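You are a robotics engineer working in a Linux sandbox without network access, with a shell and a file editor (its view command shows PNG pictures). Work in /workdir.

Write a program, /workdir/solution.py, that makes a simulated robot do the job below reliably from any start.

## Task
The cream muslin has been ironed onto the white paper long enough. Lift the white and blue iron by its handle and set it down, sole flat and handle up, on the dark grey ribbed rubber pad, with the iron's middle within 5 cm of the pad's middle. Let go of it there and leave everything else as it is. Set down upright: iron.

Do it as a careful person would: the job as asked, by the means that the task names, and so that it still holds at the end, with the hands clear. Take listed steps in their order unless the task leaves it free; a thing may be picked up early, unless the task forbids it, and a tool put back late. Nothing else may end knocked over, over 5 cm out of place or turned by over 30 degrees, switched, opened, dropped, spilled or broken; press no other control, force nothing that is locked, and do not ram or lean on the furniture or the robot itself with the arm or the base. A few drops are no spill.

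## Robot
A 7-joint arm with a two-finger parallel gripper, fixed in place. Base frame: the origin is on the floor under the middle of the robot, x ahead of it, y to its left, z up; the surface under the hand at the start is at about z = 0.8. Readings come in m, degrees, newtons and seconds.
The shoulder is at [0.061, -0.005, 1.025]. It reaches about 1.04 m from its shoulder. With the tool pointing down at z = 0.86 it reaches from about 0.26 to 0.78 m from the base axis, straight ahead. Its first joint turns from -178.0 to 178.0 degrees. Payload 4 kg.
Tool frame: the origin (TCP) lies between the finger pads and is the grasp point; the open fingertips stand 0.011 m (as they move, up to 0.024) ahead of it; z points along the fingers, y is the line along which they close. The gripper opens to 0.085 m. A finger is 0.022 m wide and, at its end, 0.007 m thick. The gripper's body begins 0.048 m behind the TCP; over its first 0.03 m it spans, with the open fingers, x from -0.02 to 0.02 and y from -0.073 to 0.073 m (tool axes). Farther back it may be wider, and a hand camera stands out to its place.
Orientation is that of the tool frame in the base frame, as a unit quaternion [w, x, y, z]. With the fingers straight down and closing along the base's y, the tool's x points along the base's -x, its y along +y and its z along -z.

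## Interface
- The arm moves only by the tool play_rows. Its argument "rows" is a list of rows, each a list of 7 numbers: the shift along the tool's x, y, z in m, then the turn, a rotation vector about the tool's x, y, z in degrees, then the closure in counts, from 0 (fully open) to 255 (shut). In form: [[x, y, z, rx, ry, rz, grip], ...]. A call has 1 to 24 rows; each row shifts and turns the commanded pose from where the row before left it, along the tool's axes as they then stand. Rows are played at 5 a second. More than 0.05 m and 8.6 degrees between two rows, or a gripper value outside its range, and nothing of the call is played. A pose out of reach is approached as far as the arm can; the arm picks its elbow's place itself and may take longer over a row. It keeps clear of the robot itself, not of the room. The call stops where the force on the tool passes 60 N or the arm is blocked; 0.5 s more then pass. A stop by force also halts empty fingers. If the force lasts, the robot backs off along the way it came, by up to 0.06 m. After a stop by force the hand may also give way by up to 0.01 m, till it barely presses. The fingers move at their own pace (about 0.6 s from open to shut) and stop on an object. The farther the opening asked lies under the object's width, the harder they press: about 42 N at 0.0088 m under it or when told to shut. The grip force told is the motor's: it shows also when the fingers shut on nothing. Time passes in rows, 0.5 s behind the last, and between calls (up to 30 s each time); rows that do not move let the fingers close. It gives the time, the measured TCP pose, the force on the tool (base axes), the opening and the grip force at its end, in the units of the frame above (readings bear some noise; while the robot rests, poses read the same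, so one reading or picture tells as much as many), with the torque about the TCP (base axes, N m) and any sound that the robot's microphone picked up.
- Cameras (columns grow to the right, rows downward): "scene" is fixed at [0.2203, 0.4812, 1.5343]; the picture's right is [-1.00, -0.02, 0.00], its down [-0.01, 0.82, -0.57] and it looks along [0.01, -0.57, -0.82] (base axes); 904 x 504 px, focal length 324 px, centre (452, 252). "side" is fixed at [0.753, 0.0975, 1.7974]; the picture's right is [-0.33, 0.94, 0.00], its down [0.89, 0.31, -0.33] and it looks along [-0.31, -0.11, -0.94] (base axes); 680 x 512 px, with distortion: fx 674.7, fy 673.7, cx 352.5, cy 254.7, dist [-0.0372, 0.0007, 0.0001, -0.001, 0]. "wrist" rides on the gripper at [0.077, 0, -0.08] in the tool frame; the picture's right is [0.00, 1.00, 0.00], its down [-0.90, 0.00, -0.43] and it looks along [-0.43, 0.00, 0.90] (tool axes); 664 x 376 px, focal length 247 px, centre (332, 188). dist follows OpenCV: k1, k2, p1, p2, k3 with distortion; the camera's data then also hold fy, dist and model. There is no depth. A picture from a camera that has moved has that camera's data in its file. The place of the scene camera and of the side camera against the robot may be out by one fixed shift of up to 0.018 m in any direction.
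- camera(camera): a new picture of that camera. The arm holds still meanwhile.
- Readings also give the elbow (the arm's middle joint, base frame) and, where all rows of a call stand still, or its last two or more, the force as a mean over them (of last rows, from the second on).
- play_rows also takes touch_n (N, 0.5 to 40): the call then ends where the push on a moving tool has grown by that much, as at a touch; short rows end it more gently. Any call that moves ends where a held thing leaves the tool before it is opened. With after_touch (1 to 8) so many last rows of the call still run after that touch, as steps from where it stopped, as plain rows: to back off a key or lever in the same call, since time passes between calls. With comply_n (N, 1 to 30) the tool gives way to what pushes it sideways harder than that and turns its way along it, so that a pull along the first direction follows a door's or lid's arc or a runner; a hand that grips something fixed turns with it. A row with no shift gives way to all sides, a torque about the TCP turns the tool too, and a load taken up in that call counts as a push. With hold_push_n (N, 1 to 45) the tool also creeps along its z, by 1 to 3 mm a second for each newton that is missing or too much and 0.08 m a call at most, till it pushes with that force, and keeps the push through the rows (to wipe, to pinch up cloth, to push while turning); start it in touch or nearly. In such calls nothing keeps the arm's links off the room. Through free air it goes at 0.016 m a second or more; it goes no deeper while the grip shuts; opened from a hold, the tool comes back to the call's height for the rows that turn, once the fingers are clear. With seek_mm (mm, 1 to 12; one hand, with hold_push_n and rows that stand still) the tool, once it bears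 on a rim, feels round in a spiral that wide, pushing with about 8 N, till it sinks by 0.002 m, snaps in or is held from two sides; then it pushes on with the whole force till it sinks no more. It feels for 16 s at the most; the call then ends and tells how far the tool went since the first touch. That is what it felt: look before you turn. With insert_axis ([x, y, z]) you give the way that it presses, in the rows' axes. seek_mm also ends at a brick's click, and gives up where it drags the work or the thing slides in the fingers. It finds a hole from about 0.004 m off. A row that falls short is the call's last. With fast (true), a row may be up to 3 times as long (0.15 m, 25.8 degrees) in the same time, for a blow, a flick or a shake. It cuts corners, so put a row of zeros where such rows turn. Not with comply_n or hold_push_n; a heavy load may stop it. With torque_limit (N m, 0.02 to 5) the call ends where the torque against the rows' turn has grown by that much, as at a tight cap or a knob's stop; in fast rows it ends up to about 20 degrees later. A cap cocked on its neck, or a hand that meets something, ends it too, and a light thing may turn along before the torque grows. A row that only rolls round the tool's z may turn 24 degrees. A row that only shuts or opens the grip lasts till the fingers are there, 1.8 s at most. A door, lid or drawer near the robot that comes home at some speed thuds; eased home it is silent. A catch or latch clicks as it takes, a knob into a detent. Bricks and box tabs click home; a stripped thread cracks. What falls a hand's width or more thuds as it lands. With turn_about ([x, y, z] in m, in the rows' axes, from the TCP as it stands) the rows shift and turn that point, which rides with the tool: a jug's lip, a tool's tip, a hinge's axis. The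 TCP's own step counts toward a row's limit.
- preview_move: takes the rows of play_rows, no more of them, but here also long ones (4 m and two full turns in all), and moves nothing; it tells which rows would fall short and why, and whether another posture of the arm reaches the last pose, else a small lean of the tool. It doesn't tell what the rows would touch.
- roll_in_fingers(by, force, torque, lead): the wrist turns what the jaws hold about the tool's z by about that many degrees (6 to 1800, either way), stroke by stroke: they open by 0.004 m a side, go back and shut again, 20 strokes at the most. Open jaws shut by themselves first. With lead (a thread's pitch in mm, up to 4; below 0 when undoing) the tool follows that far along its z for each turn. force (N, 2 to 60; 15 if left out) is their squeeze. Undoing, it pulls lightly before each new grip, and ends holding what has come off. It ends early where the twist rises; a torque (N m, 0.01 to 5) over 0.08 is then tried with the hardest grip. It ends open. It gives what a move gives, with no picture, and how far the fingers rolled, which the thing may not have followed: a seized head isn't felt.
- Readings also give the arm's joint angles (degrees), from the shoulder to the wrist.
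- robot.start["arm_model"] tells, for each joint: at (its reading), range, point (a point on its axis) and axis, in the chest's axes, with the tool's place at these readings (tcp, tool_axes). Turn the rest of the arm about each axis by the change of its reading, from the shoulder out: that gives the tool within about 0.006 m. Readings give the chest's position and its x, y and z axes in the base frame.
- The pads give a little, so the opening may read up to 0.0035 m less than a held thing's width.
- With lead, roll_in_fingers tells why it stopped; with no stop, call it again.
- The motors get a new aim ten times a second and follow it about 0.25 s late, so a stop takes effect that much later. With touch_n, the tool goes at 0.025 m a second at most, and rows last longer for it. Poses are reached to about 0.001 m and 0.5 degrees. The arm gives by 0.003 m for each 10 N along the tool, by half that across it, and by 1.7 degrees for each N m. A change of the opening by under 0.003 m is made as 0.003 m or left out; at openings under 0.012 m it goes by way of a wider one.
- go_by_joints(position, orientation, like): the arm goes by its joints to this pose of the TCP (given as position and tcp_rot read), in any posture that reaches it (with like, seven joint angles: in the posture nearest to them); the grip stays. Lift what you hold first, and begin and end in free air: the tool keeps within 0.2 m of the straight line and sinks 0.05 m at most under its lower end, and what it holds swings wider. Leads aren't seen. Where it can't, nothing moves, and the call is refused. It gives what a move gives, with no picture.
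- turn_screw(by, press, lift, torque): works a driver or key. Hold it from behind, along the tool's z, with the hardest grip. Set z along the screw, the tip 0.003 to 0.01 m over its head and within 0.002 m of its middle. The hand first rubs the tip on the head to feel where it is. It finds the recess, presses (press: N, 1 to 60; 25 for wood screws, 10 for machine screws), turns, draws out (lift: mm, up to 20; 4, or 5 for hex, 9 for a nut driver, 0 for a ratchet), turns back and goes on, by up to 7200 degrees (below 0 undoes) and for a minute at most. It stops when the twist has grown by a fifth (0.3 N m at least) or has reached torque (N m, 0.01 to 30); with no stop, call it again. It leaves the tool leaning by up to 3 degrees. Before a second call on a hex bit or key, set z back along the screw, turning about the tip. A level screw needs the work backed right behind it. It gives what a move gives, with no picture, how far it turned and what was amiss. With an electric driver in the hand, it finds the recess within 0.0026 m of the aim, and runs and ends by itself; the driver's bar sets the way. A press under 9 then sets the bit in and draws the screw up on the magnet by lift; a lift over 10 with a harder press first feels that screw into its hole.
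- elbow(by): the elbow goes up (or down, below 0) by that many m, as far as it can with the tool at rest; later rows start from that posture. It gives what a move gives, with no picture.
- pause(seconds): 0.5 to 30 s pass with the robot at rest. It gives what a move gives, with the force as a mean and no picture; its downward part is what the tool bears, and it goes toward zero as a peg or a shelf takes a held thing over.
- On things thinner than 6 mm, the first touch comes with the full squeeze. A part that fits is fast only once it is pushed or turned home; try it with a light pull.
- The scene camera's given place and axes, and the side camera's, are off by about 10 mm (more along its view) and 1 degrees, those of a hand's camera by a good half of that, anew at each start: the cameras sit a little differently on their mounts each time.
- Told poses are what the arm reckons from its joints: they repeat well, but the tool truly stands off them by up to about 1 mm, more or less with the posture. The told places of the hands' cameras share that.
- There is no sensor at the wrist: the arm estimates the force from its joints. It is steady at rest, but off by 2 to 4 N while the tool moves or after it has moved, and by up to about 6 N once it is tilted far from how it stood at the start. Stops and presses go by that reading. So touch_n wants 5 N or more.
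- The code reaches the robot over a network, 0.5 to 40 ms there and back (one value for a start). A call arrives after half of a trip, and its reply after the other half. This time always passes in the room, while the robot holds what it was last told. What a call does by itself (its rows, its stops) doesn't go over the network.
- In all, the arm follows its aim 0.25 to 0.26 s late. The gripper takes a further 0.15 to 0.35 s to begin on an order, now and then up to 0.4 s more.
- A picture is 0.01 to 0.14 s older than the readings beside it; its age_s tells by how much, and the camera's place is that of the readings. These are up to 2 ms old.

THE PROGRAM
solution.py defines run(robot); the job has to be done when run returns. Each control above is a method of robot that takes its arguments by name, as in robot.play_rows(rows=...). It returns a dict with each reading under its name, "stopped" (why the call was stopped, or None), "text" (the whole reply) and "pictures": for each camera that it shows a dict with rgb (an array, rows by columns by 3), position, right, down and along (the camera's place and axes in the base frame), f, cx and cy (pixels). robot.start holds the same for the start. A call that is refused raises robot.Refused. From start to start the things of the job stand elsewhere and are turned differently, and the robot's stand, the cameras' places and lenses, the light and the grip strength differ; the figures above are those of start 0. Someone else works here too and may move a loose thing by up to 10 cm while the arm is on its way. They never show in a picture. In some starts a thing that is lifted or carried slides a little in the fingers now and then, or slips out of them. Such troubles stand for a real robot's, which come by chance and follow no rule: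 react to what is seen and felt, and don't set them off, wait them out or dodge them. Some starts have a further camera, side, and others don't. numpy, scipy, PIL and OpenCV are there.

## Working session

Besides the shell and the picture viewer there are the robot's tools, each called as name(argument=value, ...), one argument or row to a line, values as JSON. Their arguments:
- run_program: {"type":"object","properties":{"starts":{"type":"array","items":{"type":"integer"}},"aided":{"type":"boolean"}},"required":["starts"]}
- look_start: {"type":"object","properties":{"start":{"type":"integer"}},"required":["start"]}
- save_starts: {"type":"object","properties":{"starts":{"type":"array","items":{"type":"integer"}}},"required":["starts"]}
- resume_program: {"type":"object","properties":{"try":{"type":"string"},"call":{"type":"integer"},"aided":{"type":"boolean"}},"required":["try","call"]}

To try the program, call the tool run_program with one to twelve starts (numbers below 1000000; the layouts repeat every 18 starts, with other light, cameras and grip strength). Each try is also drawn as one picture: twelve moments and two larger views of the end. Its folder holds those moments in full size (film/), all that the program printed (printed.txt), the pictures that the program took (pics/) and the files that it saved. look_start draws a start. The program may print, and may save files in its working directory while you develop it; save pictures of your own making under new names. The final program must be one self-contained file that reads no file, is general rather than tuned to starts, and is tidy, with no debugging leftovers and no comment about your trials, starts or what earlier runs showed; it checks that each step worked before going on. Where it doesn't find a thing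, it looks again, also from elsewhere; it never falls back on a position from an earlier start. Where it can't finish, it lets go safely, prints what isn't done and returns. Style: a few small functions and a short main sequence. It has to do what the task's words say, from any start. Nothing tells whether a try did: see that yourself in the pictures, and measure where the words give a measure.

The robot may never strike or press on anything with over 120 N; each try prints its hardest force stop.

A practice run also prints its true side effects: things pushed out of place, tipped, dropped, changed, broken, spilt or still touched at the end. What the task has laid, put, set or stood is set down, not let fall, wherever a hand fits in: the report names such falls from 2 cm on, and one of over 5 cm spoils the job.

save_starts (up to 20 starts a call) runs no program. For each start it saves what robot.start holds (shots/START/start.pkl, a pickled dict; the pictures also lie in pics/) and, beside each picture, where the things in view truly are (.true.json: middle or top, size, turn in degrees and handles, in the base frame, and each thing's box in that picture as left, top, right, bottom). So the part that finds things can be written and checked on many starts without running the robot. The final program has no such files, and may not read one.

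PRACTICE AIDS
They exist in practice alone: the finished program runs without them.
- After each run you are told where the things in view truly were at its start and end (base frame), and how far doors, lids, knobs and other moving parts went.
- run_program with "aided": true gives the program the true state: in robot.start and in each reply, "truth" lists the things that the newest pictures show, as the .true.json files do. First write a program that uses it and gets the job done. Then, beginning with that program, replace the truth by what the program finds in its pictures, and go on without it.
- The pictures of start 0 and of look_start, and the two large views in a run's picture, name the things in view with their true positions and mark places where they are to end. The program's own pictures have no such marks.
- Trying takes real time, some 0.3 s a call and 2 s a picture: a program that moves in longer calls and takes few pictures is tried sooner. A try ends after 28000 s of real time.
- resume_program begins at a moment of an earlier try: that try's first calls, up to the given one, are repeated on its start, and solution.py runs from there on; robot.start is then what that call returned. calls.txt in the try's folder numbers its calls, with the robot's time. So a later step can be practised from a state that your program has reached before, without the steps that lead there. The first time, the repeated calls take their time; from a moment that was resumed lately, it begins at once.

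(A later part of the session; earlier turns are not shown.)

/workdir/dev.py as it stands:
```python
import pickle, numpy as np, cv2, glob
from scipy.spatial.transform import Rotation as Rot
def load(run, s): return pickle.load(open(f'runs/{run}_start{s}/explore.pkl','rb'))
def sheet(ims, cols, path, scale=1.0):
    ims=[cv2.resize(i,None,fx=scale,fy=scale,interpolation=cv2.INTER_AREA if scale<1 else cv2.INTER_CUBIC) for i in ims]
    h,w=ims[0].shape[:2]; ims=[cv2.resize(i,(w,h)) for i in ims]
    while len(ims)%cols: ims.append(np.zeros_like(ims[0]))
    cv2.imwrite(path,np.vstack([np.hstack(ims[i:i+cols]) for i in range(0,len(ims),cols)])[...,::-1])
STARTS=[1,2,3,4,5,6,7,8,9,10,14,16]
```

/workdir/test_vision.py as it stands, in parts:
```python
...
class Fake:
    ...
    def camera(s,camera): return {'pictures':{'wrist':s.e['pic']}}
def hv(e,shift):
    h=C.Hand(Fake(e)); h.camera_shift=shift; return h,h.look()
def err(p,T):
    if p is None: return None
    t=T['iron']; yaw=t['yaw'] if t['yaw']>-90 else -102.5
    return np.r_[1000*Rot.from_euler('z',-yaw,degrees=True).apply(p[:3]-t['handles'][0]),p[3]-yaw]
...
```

View /workdir/tmp/a.png

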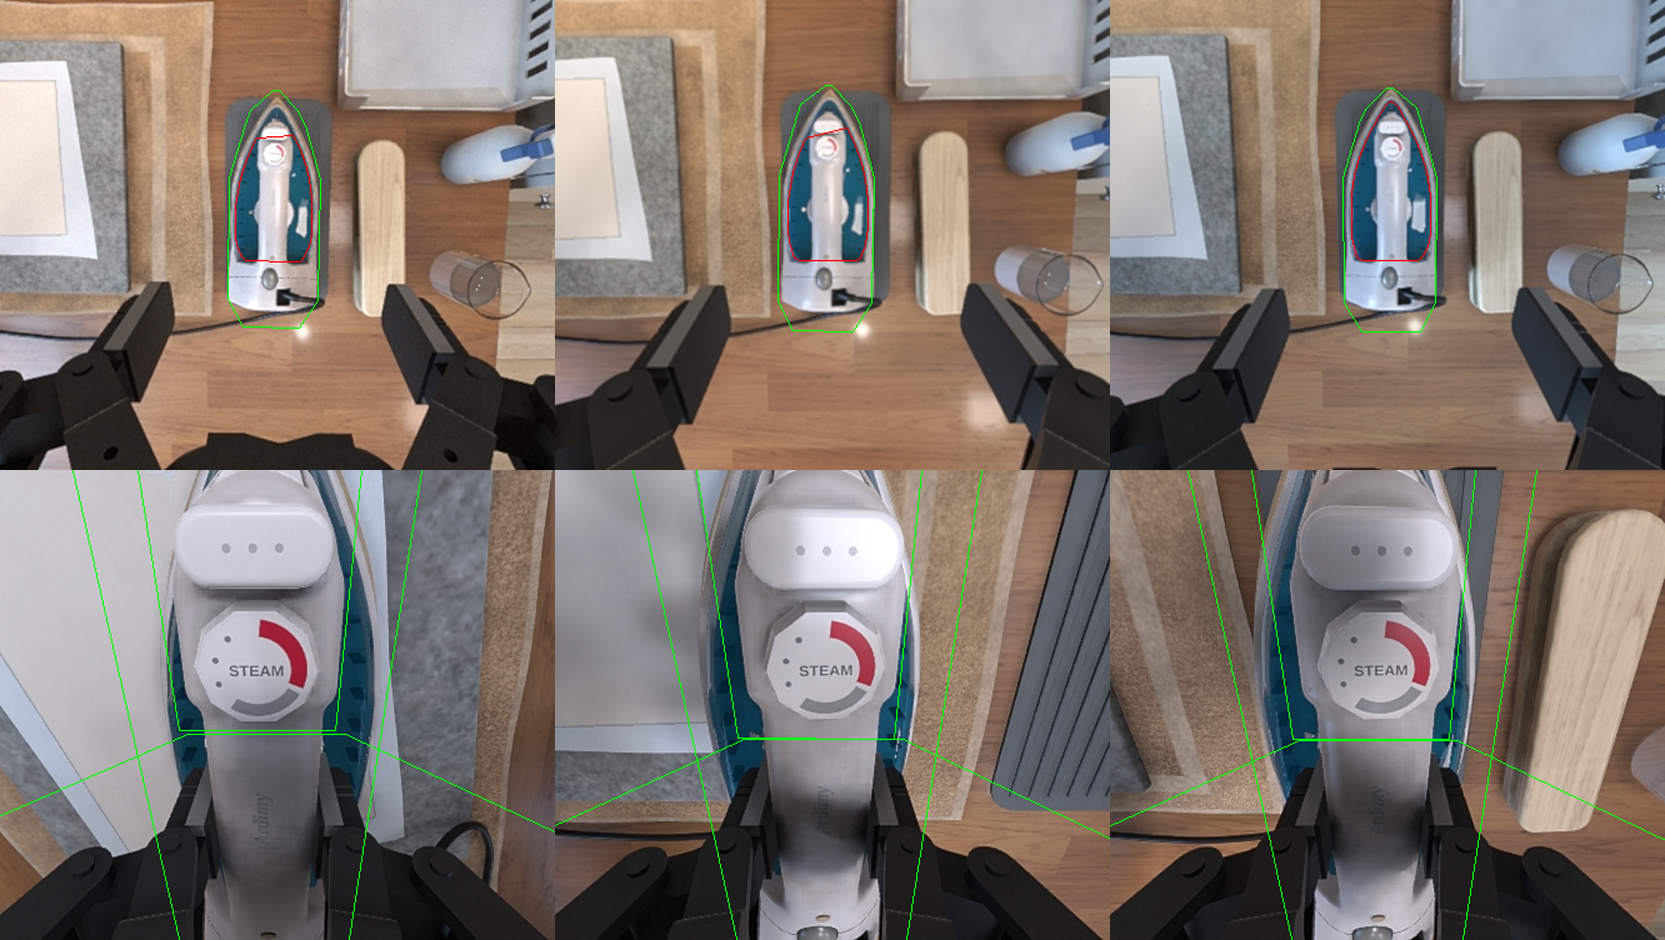

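```bash
cd /workdir; cat > core.py <<'E'
"""Lift the iron by its handle and set it down, sole flat, on the ribbed rubber pad.

Lengths are in metres and angles in degrees. A place is [x, y, z, heading] in the base
frame. The iron's place is that of the middle of its handle, heading toward its nose.
"""
import cv2
import numpy as np
from scipy.optimize import least_squares
from scipy.spatial.transform import Rotation as Rot

TABLE_Z = 0.8
PAD_SIZE = np.array([0.30, 0.15])
PAD_Z = TABLE_Z + 0.007

# The iron's shape, from the middle of its handle: x toward the nose, z up.
HANDLE_HEIGHT, HANDLE_WIDTH = 0.113, 0.030
MIDDLE = np.array([0.013, 0.0, -0.05])
GRIP = np.array([-0.006, 0.0, -0.009])   # over the balance point, clear of dials and buttons
STEAM_DIAL, DIAL_RADIUS = np.array([0.057, 0.0, 0.016]), 0.014
HALF_TANK = np.array([[.128, .002, -.068], [.113, .014, -.072], [.073, .035, -.069],
                      [.041, .045, -.067], [.014, .049, -.065], [-.039, .047, -.057],
                      [-.059, .035, -.040], [-.054, .019, -.016]])
HALF_BODY = np.array([[.158, .004, -.105], [.11, .04, -.095], [.04, .062, -.095],
                      [-.13, .064, -.1], [-.105, .03, 0], [.09, .019, .014]])

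# The gripper's shape in the tool frame; y counts from a finger's inner face.
FINGERTIP = np.array([[.0097, .006, .0097], [.0097, 0, .0097], [.006, 0, .011],
                      [-.007, 0, .011], [-.011, 0, .007], [-.011, 0, -.015]])
FINGER = np.array([[.012, -.002, .024], [.012, .012, .024], [-.012, -.002, .024],
                   [.015, .05, -.05], [.015, -.03, -.05]])

OPEN, SHUT = 0, 255
CLEARANCE = 0.030     # under the sole while it is carried
STAGE = 0.06          # length of carry between two checks of the hold
SLIDE_LIMIT = 0.018   # sliding in the fingers beyond which the iron is gripped anew
NEAR_ENOUGH = 0.030   # from the iron's middle to the pad's
LOOKOUTS = [[x, y, TABLE_Z + 0.36] for x, y in
            [(0.52, 0), (0.5, -0.2), (0.5, 0.2), (0.4, 0), (0.38, -0.35), (0.38, 0.35)]]
LOOKOUT_LEAN = 20
ATTEMPTS = 8


class Setback(Exception):
    """A step did not work."""


# ---------------------------------------------------------------- geometry

def wrap(angle):
    return (angle + 180) % 360 - 180


def bearing(position):
    return np.degrees(np.arctan2(position[1], position[0]))


def mirrored(half):
    return np.vstack([half, half * [1, -1, 1]])


def placed(points, place):
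    """Points of a thing that stands at this place, in the base frame."""
    return Rot.from_euler("z", place[3], degrees=True).apply(points) + place[:3]


def differs(a, b, distance, angle):
    return np.linalg.norm(a[:2] - b[:2]) > distance or abs(wrap(a[3] - b[3])) > angle


def tool_rotation(heading, lean=0.0, roll=0.0):
    """Fingers down, camera toward the heading; a lean swings the fingers that way."""
    return Rot.from_euler("ZYX", [heading, -lean, 180 + roll], degrees=True)


def project(view, points):
    local = (points - view["position"]) @ view["axes"].T
    return view["f"] * local[..., :2] / np.maximum(local[..., 2:], 1e-3) + view["centre"]


def rays(view, pixels):
    return np.c_[(pixels - view["centre"]) / view["f"], np.ones(len(pixels))] @ view["axes"]


def on_level(view, pixels, z):
    through = rays(view, pixels)
    return view["position"] + through * (z - view["position"][2]) / through[:, 2:]


# ---------------------------------------------------------------- the arm and its camera

class Hand:
    """Moves the tool to poses in the base frame and takes pictures from the wrist."""

    def __init__(self, robot):
        self.robot = robot
        self.grip = OPEN
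        self.camera_shift = np.zeros(3)
        self.empty_load = 0.0
        self.read(robot.start)

    def read(self, reply):
        self.position = np.array(reply["position"])
        self.rotation = Rot.from_quat(np.roll(reply["tcp_rot"], -1))
        self.heading, pitch, roll = self.rotation.as_euler("ZYX", degrees=True)
        self.lean, self.roll = -pitch, wrap(roll - 180)
        self.opening, self.stopped = reply["opening"], reply["stopped"]
        self.load = -reply["force"][2] - self.empty_load

    def to_base(self, points):
        return self.rotation.apply(points) + self.position

    def turn_to(self, heading):
        """The turn to a heading that keeps the wrist off its stop, which faces the base."""
        ahead = bearing(self.position)
        return wrap(heading - ahead) - wrap(self.heading - ahead)

    def move(self, position, turn=0.0, lean=0.0, step=0.03, **options):
        """Go in a straight line; tells whether the tool got there unhindered."""
        shift = np.asarray(position) - self.position
        start = np.array([self.heading, self.lean, self.roll])
        change = np.array([turn, lean - self.lean, -self.roll])
        count = int(max(np.linalg.norm(shift) / step, np.linalg.norm(change) / 6)) + 1
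        path = [tool_rotation(*angles) for angles in np.linspace(start, start + change, count + 1)]
        rows = [[*a.inv().apply(shift / count).tolist(),
                 *(a.inv() * b).as_rotvec(degrees=True).tolist(), self.grip]
                for a, b in zip(path, path[1:])]
        for first in range(0, count, 24):
            self.read(self.robot.play_rows(rows=rows[first:first + 24], **options))
            if self.stopped:
                return False
        return np.linalg.norm(self.position - position) < 0.008

    def rise(self, height, **options):
        return self.move(self.position + [0, 0, height], **options)

    def unfold(self, position, lean):
        """Go by the joints into an elbow-up posture with the wrist in the middle of its range."""
        ahead = float(bearing(position))
        self.read(self.robot.go_by_joints(
            position=position, like=[ahead, 25, 0, 65, 0, 90, 0],
            orientation=np.roll(tool_rotation(ahead, lean).as_quat(), 1).tolist()))

    def set_grip(self, grip):
        self.grip = grip
        self.read(self.robot.play_rows(rows=[[0, 0, 0, 0, 0, 0, grip]]))

    def tare(self):
        self.empty_load += self.load
        self.load = 0.0

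    def look(self):
        shot = self.robot.camera(camera="wrist")["pictures"]["wrist"]
        axes = np.array([shot["right"], shot["down"], shot["along"]])
        return {"rgb": cv2.GaussianBlur(np.float32(shot["rgb"]), (0, 0), 0.8), "axes": axes,
                "position": shot["position"] + self.camera_shift @ axes,
                "f": shot["f"], "centre": np.array([shot["cx"], shot["cy"]]) - 0.5}


# ---------------------------------------------------------------- seeing

def camera_error(hand, view):
    """How far the camera sits off its told place, from the fingertips' edges; None if unclear."""
    points, normals = [], []
    for side in (-1, 1):
        corners = hand.to_base((FINGERTIP + [0, hand.opening / 2, 0]) * [1, side, 1])
        for a, b in zip(corners, corners[1:]):
            du, dv = project(view, b) - project(view, a)
            count = int(np.hypot(du, dv) / 3) + 1
            points += list(np.linspace(a, b, 2 * count + 1)[1::2])
            normals += [side * np.array([-dv, du]) / np.hypot(du, dv)] * count
    brightness = np.log(view["rgb"][..., 0] + 10)
    grid = np.mgrid[-15:16, -15:16, -15:16].reshape(3, -1).T * [1, 1, 2]
    best = np.zeros(3)
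    for step in (0.0015, 0.0002):
        shifts = best + grid * step
        pixels = project(view, np.array(points) - (shifts @ view["axes"])[:, None])
        outside, inside = (cv2.remap(brightness, np.float32(pixels + off * np.array(normals)),
                                     None, cv2.INTER_LINEAR) for off in (1.5, -1.5))
        contrast = np.tanh((outside - inside) / 0.4).mean(axis=1)
        best = shifts[contrast.argmax()]
    return best if contrast.max() > 0.4 else None


def tank_outline(view):
    """The outline of the iron's blue-green tank in the picture, or None."""
    red, green, blue = cv2.split(view["rgb"])
    teal = (np.minimum(green, blue) - red) / (red + green + blue + 30)
    count, labels, _, centres = cv2.connectedComponentsWithStats(np.uint8(teal > 0.09))
    votes = np.bincount(labels[(teal > 0.14) & (green > 0.65 * blue)], minlength=count)
    if votes.max() < 150:
        return None
    spots = on_level(view, centres, TABLE_Z + 0.06)
    belongs = (votes > 4) & (np.linalg.norm(spots - spots[votes.argmax()], axis=1) < 0.17)
    return np.float64(cv2.convexHull(cv2.findNonZero(np.uint8(belongs[labels])))[:, 0])


def find_iron(view, expected=None):
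    """The iron's place, by laying the tank's shape over its outline; None if that doesn't fit.

    Close up only a part of the tank shows: there the expected place gives height and first guess.
    """
    outline = tank_outline(view)
    if outline is None:
        return None
    angles = np.radians(np.arange(0, 360, 10))
    directions = np.array([np.cos(angles), np.sin(angles)])
    reach = outline @ directions
    extremes = outline[reach.argmax(axis=0)]
    uncut = ((extremes > 2) & (extremes < np.array(view["rgb"].shape[1::-1]) - 3)).all(axis=1)
    if uncut.mean() < 0.4:
        return None
    if expected is None:
        x, y, _ = on_level(view, outline, TABLE_Z + 0.06).mean(axis=0)
        guesses = [[x, y, PAD_Z + HANDLE_HEIGHT, heading] for heading in range(0, 360, 90)]
    else:
        guesses = [expected]
    mm_per_pixel = 1000 * (view["position"][2] - TABLE_Z - 0.06) / view["f"]

    def misfit(place):
        model = project(view, placed(mirrored(HALF_TANK), place)) @ directions
        return (model.max(axis=0) - reach.max(axis=0) - 0.5)[uncut] * mm_per_pixel

    leeway = np.array([np.inf, np.inf, 0.025 if expected is None else 0.0005, np.inf])
    fit = min((least_squares(misfit, guess, bounds=(guess - leeway, guess + leeway),
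                             loss="soft_l1", x_scale=[0.01, 0.01, 0.01, 5]) for guess in guesses),
              key=lambda result: result.cost)
    return np.r_[fit.x[:3], wrap(fit.x[3])] if np.abs(fit.fun).mean() < 4 else None


def pad_evidence(hand, view, iron, cells):
    """For each cell of the table: 1 if dark grey, -1 if not, 0 if out of sight."""
    red, green, blue = cv2.split(view["rgb"])
    total = red + green + blue
    dark_grey = (red - blue < 0.04 * total) & (total < 0.8 * np.percentile(total, 98))
    evidence = np.float32(dark_grey) * 2 - 1
    hidden = [hand.to_base((FINGER + [0, hand.opening / 2, 0]) * [1, side, 1]) for side in (-1, 1)]
    if iron is not None:
        hidden.append(placed(mirrored(HALF_BODY), iron))
    for solid in hidden:
        cv2.fillConvexPoly(evidence, cv2.convexHull(np.int32(project(view, solid))), 0)
    return cv2.remap(evidence, np.float32(project(view, cells)), None, cv2.INTER_LINEAR)


def pad_pattern(heading, cell):
    """Weights that reward dark grey within the pad's outline and anything else just around it."""
    span = int(0.19 / cell)
    offsets = np.mgrid[-span:span + 1, -span:span + 1, 0:1].reshape(3, -1).T * cell
    local = Rot.from_euler("z", -heading, degrees=True).apply(offsets)[:, :2]
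    beyond = (np.abs(local) - PAD_SIZE / 2).max(axis=1).reshape(2 * span + 1, -1)
    inside, rim = beyond < 0, (beyond > 0) & (beyond < 0.016)
    return np.float32(inside / inside.sum() - rim / rim.sum()) / 2


def find_pad(hand, view, iron, known=None):
    """The pad's place, heading away from the robot; None if too little of it is seen.

    Near a known place a part of the pad will do, and that place stands unless another fits better.
    """
    cell = 0.004
    middle, radius, enough = (view["position"], 0.5, 0.7) if known is None else (known, 0.13, 0.3)
    span = int((radius + 0.19) / cell)
    cells = np.moveaxis(np.mgrid[-span:span + 1, -span:span + 1, 0:1][..., 0], 0, -1) * cell
    within = np.linalg.norm(cells, axis=2) < radius
    cells += [middle[0], middle[1], PAD_Z]
    evidence = pad_evidence(hand, view, iron, cells)

    def scores(heading):
        return cv2.filter2D(evidence, -1, pad_pattern(heading, cell)) * within

    heading = max(range(-90, 90, 10), key=lambda angle: scores(angle).max())
    heading = max(range(heading - 6, heading + 7, 2), key=lambda angle: scores(angle).max())
    best = scores(heading)
    if best.max() < enough:
        return None
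    if known is not None and scores(known[3])[span, span] > best.max() - 0.1:
        return known
    spot = cells[np.unravel_index(best.argmax(), best.shape)]
    return np.r_[spot, heading if abs(wrap(heading - bearing(spot))) < 90 else wrap(heading + 180)]


def sunk_by(first, now, dial):
    """How far the steam dial has sunk against the hand since the first picture; None if unclear."""
    depth = (dial - first["position"]) @ first["axes"][2]
    size = 2 * int(first["f"] * DIAL_RADIUS / depth)
    first_detail, detail = (np.tanh((green - cv2.GaussianBlur(green, (0, 0), 5)) / 0.1) for green in
                            (np.log(view["rgb"][..., 1] + 10) for view in (first, now)))
    patch = cv2.getRectSubPix(first_detail, (size, size), tuple(project(first, dial)))
    matches = []
    for distance in depth + np.arange(-0.008, 0.034, 0.002):
        side = round(size * depth / distance)
        likeness = cv2.matchTemplate(detail, cv2.resize(patch, (side, side)), cv2.TM_CCOEFF_NORMED)
        _, best, _, corner = cv2.minMaxLoc(likeness)
        ray = rays(now, np.array([corner]) + (side - 1) / 2)[0]
        matches.append((best, dial[2] - first["position"][2] - distance * ray[2]))
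    best, sunk = max(matches)
    return sunk if best > 0.4 else None


# ---------------------------------------------------------------- the steps

def search(hand, find, name):
    """Look from one lookout after another until find(view) has an answer."""
    for lookout in LOOKOUTS:
        if np.linalg.norm(hand.position - lookout) > 0.01:
            hand.move(lookout, hand.turn_to(0), LOOKOUT_LEAN)
        found = find(hand.look())
        if found is not None:
            return found
    raise Setback(f"{name} could not be made out")


def get_ready(hand):
    """Take up a posture with room to turn the wrist, and learn how the camera sits on the hand."""
    hand.rise(max(0.0, TABLE_Z + 0.33 - hand.position[2]))
    for lookout in LOOKOUTS:
        try:
            hand.unfold(lookout, LOOKOUT_LEAN)
            break
        except hand.robot.Refused:
            continue
    hand.camera_shift = search(hand, lambda view: camera_error(hand, view), "the fingertips")


def inspect(hand, iron):
    """Look at the iron from right above until it is seen where it was thought to be."""
    for _ in range(5):
        hand.move(placed([0.035, 0, 0.10], iron), hand.turn_to(iron[3]), lean=10)
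        view = hand.look()
        seen = find_iron(view)
        if seen is not None and not differs(seen, iron, 0.015, 6):
            return seen, view
        iron = seen if seen is not None else search(hand, find_iron, "the iron")
    raise Setback("the iron's place stays unclear")


def rests_on(iron, pad):
    """Whether the iron stands on the pad's middle, along it and at the pad's height."""
    return (np.linalg.norm((placed(MIDDLE, iron) - pad[:3])[:2]) < NEAR_ENOUGH
            and abs(wrap(iron[3] - pad[3])) < 15 and abs(iron[2] - HANDLE_HEIGHT - PAD_Z) < 0.01)


def holds_handle(hand):
    return hand.grip == SHUT and abs(hand.opening - HANDLE_WIDTH) < 0.008


def take(hand, iron):
    """Lower the open fingers round the handle, making sure the iron stays put, and shut them."""
    for height, options in ((0.055, {}), (0.0, {"step": 0.005, "touch_n": 7})):
        if not hand.move(placed(GRIP + [0, 0, height], iron), wrap(iron[3] - hand.heading), **options):
            raise Setback("the fingers did not get to the handle")
        seen = find_iron(hand.look(), iron)
        if seen is None or differs(seen, iron, 0.012, 6):
            raise Setback("the iron has been moved")
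    hand.tare()
    hand.set_grip(SHUT)
    if not holds_handle(hand):
        raise Setback("the fingers did not shut on the handle")


def carry(hand, iron, pad):
    """Lift the iron and carry it low to above the pad, turned along it before it gets there."""
    first, dial = hand.look(), placed(STEAM_DIAL, iron)
    level = max(iron[2], PAD_Z + HANDLE_HEIGHT) + GRIP[2] + CLEARANCE
    target, turn, sunk = np.r_[hand.position[:2], level], 0.0, 0.0
    for _ in range(30):
        unhindered = hand.move(target, turn, step=0.02)
        if not holds_handle(hand) or hand.load < 4:
            raise Setback("the iron has slipped from the fingers")
        if not unhindered:
            raise Setback("the carry was hindered")
        view = hand.look()
        measured = sunk_by(first, view, dial)
        sunk = sunk if measured is None else max(measured, 0.0)
        held = np.r_[hand.position - [0, 0, sunk], hand.heading]
        held[:3] = placed(-GRIP, held)
        seen = find_pad(hand, view, held, pad)
        if seen is not None:
            pad[:] = seen
        way, left = (pad[:3] - placed(MIDDLE, held))[:2], hand.turn_to(pad[3])
        distance = np.linalg.norm(way)
        if distance < 0.008 and abs(left) < 3:
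            return
        if sunk > SLIDE_LIMIT and distance > STAGE:
            raise Setback("the iron slides in the fingers and needs a new grip")
        turn = np.clip(left, -26, 26)
        room = distance if abs(left - turn) < 20 else max(distance - 0.2, 0.0)
        target = np.r_[hand.position[:2] + way * min(STAGE, room) / max(distance, 1e-6), level + sunk]
    raise Setback("the iron did not get to the pad")


def set_down(hand):
    """Lower the iron until it touches, then ease on until the hand bears none of its weight."""
    lowest = TABLE_Z + HANDLE_HEIGHT + GRIP[2] - 0.004
    if hand.load > 4:
        hand.rise(lowest - hand.position[2], step=0.004, touch_n=7)
    for _ in range(20):
        if hand.load < 1.5 or hand.position[2] < lowest:
            return
        hand.rise(-0.002)


def let_go(hand):
    """Set down what is held, open the fingers and draw them straight up, clear of the iron."""
    if hand.grip == SHUT:
        if hand.opening > 0.01:
            set_down(hand)
        hand.set_grip(OPEN)
    if hand.position[2] < TABLE_Z + 0.2:
        hand.rise(TABLE_Z + 0.21 - hand.position[2], step=0.02)


def move_iron_to_pad(hand):
    get_ready(hand)
    pad = search(hand, lambda view: find_pad(hand, view, find_iron(view)), "the pad")
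    iron = search(hand, find_iron, "the iron")
    for _ in range(ATTEMPTS):
        iron, view = inspect(hand, iron)
        if not differs(iron, pad, 0.15, 180):
            seen = find_pad(hand, view, iron, pad)
            pad = seen if seen is not None else search(hand, lambda v: find_pad(hand, v, iron, pad), "the pad")
            if rests_on(iron, pad):
                return
        try:
            take(hand, iron)
            carry(hand, iron, pad)
        except Setback as setback:
            print(f"Starting over: {setback}.")
        let_go(hand)
        iron = np.r_[placed(-GRIP, np.r_[hand.position[:2], PAD_Z + HANDLE_HEIGHT + GRIP[2], hand.heading]), hand.heading]
    raise Setback("no attempt left it on the pad")


def run(robot):
    hand = Hand(robot)
    try:
        move_iron_to_pad(hand)
        print("The iron stands on the pad.")
    except (Setback, robot.Refused) as trouble:
        let_go(hand)
        print(f"Not done: the iron is not known to stand on the pad, as {trouble}.")
    hand.move(LOOKOUTS[0], hand.turn_to(0), LOOKOUT_LEAN)
E
cat > devwrap.py <<'E'

# ---- development wrapper
import pickle as _pickle, traceback as _tb
_run = run
class _Spy:
    def __init__(s, robot):
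        s.r = robot; s.Refused = robot.Refused; s.log = []; s.T = {}
        s.note('start', {}, robot.start); s.start = {k: v for k, v in robot.start.items() if k != 'truth'}
    def note(s, name, kw, out):
        for t in out.get('truth', []):
            if 'centre' in t: s.T[t['name']] = t
        if 'position' in out: s.last = {k: v for k, v in out.items() if k not in ('pictures', 'truth', 'arm_model')}
        s.log.append(dict(tag=name, kw=kw, r=s.last, pic=out.get('pictures', {}).get('wrist'), truth=dict(s.T)))
    def __getattr__(s, name):
        def call(**kw):
            out = getattr(s.r, name)(**kw); s.note(name, kw, out); return out
        return call
def run(robot):
    spy = _Spy(robot); G = globals()
    def watch(n):
        f = G[n]
        def g(*a, **k):
            out = f(*a, **k); spy.log[-1].setdefault('found', []).append((n, None if out is None else np.array(out).copy())); return out
        G[n] = g
    for n in ('camera_error', 'find_iron', 'find_pad', 'sunk_by'): watch(n)
    try: _run(spy)
    finally: _pickle.dump(spy.log, open('explore.pkl', 'wb'))
E
cat > show.py <<'E'
import sys
from dev import *
np.set_printoptions(suppress=True,precision=0,linewidth=200)
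def inhand(e):
    r=e['r']; R=Rot.from_quat(r['tcp_rot'],scalar_first=True); return 1000*R.inv().apply(np.array(e['truth']['iron']['handles'][0])-r['position'])
def pitch(T):
    d=np.array(T['spray button']['centre'])-np.array(T['grey power button']['centre']); return np.degrees(np.arctan2(d[2],np.hypot(d[0],d[1])))-4.7
def detail(run,s,a=0,b=999):
    L=load(run,s)
    for i,e in enumerate(L):
        if not a<=i<b: continue
        r=e['r']; T=e['truth'].get('iron')
        if e['tag']=='camera':
            print('   ',i,'cam',[(n,None if v is None else (np.round(v*([1e3,1e3,1e3,1] if v.size==4 else 1e3)).tolist())) for n,v in e.get('found',[])])
        else:
            print(i,r['time'],(np.array(r['position'])*1000),'Fz',r['force'][2],'op',r['opening'],(r['stopped'] or '')[:60],*(['| iron',T['centre'],T['yaw'],'tilt',T['tilt'],'foot',T['foot_top_z'][0],inhand(e)] if T else []))
def brief(run,s):
    L=load(run,s); held=[e for e in L if e['tag']=='camera' and e['r']['opening']<0.05]
    su=[v for e in held for n,v in e.get('found',[]) if n=='sunk_by']
    T=L[-1]['truth']; T0=[e for e in L if 'silicone iron rest' in e['truth']][0]['truth']; p=np.array(T['silicone iron rest']['centre'])
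    op=[e for e,n in zip(L,L[1:]) if e['r']['opening']<0.05 and n['r']['opening']>0.05][-1]
    print(s,'t',L[-1]['r']['time'],'grip',round(held[0]['r']['grasp_force']),'in',inhand(held[0]),'->',inhand(held[-1]),'sunk',[None if v is None else round(float(v)*1000) for v in su],'tilt',max(e['truth']['iron']['tilt'] for e in held),'pitch',round(pitch(held[-1]['truth'])),'rel tilt',op['truth']['iron']['tilt'],'Fz',op['r']['force'][2],'end',1000*(np.array(T['iron']['centre'])-p)[:2],T['iron']['yaw'],T['iron']['tilt'],'padmoved',np.abs(p-T0['silicone iron rest']['centre']).max()>0.003)
if __name__=='__main__':
    if sys.argv[1]=='d': detail(sys.argv[2],*map(int,sys.argv[3:]))
    else:
        for d in sorted(glob.glob(f'runs/{sys.argv[1]}_start*'),key=lambda d:int(d.split('start')[-1])): brief(sys.argv[1],int(d.split('start')[-1]))
E
cat > tv2.py <<'E'
from test_vision import *
for s in STARTS:
    E={e['tag']:e for e in load('004',s) if e['cam']=='wrist'}
    sh=C.camera_error(*hv(E['over'],np.zeros(3))); p=C.find_iron(hv(E['v5'],sh)[1]); print(s,end=' ')
    for t in['hover','down']: print(err(C.find_iron(hv(E[t],sh)[1],p),E[t]['truth']),end=' ')
    pad=C.find_pad(*hv(E['over'],sh),None); tp=np.r_[E['end']['truth']['silicone iron rest']['centre'],0]
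    h0,v0=hv(E['shut'],sh)
    def dial(e): return Rot.from_quat(e['r']['tcp_rot'],scalar_first=True).inv().apply(np.array(e['truth']['steam dial']['centre'])-e['r']['position'])[2]
    for t in['lift','carry1','carry2','carry3','carry4']:
        t4=time.time(); k=C.sunk_by(v0,hv(E[t],sh)[1],C.placed(C.STEAM_DIAL,p)); t5=time.time(); print('%s/%.0f'%(None if k is None else round(k*1000),1000*(dial(E[t])-dial(E['shut']))),end=' ')
    for t in['carry1','carry2','carry3','carry4','end']:
        h,v=hv(E[t],sh); T=E[t]['truth']['iron']; ir=np.r_[T['handles'][0],T['yaw']]
        a=C.find_pad(h,v,ir,pad); b=C.find_pad(h,v,ir,pad+[0.05,0.03,0,10]); print('-' if a is None else 'ok' if a is pad else 'MOVED',None if b is None else ((b-tp)*[1e3,1e3,1e3,1])[[0,1,3]].round().astype(int).tolist(),end=' ')
    print()
print(t5-t4)
E
python3 tv2.py; cat core.py devwrap.py > solution.py
```

```text
1 [-0.3  2.8  2.8  0.4] None 0/1 0/0 0/-0 0/-1 0/-1 - None ok [11, 7, 0] ok [11, 7, 0] - None MOVED [-1, 3, 0] 
2 [-3.3 -2.2  0.5 -1. ] [-0.5 -2.1  0.4 -1.2] 0/-1 0/-2 -1/-2 0/-1 0/-2 - None ok [-1, 7, 0] ok [7, 7, 0] - None ok [-9, 3, 0] 
3 [-0.8 -1.1 -0.5 -0.6] [ 0.8 -0.7 -0.8 -1. ] 0/-0 0/-2 -1/-2 -1/-2 -1/-2 - None ok [-2, 2, 2] ok [10, -2, 0] - None ok [-6, -6, 0] 
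4 [-2.5 -1.  -0.1 -0.6] None 0/-0 -1/-2 2/1 2/1 0/1 - None ok [6, 8, 0] ok [6, 4, 0] - None ok [-2, 0, 0] 
5 [-0.2 -1.5 -0.  -0.2] [ 1.4 -1.8 -0.4 -0. ] 0/0 0/-1 -1/-2 0/1 0/1 - None ok [7, 6, 0] ok [7, 6, 0] - None MOVED [-1, 2, 0] 
6 [-0.4  0.7  0.7 -0.3] None 0/-0 0/-1 -1/-2 -1/-3 -1/-3 - None ok [7, 4, 0] ok [11, 0, 0] - None ok [-1, 0, 0] 
7 [ 0.3  0.1  2.2 -0.8] None 0/-0 0/-0 0/-0 0/-1 0/-1 - None ok [-1, 1, 0] ok [11, 1, 0] - None ok [-5, -3, 0] 
8 [-3.5  1.5  0.5 -0.2] None 0/-0 0/-1 -1/-2 -1/-3 -1/-3 - None ok [5, 9, 0] ok [5, 9, 0] - None ok [-7, 5, 0] 
9 [1.1 1.6 0.9 0.2] [ 2.9  1.5 -0.1  1.2] 0/-0 0/-0 0/0 0/-0 0/-1 - None ok [7, 2, 0] ok [7, 2, 0] - None ok [-1, -2, 0] 
10 [ 0.  -0.3 -0.9 -0.5] None 0/-1 0/-2 -1/-3 2/1 0/1 - None ok [4, 3, 0] ok [16, 3, 0] - None ok [-4, -1, 0] 
14 [-0.6  2.9  1.1 -1.1] [ 2.5  2.2  1.1 -2.2] 5/6 6/6 11/12 18/18 16/19 - None ok [0, 6, 0] ok [8, 2, 0] - None ok [-4, 6, 0] 
16 [ 3.   2.5  1.8 -0.9] None 0/-1 0/-1 -3/-2 -3/-2 -3/-2 - None ok [8, 8, 0] ok [12, 4, 0] - None ok [-4, 0, 0] 
0.12769293785095215
```

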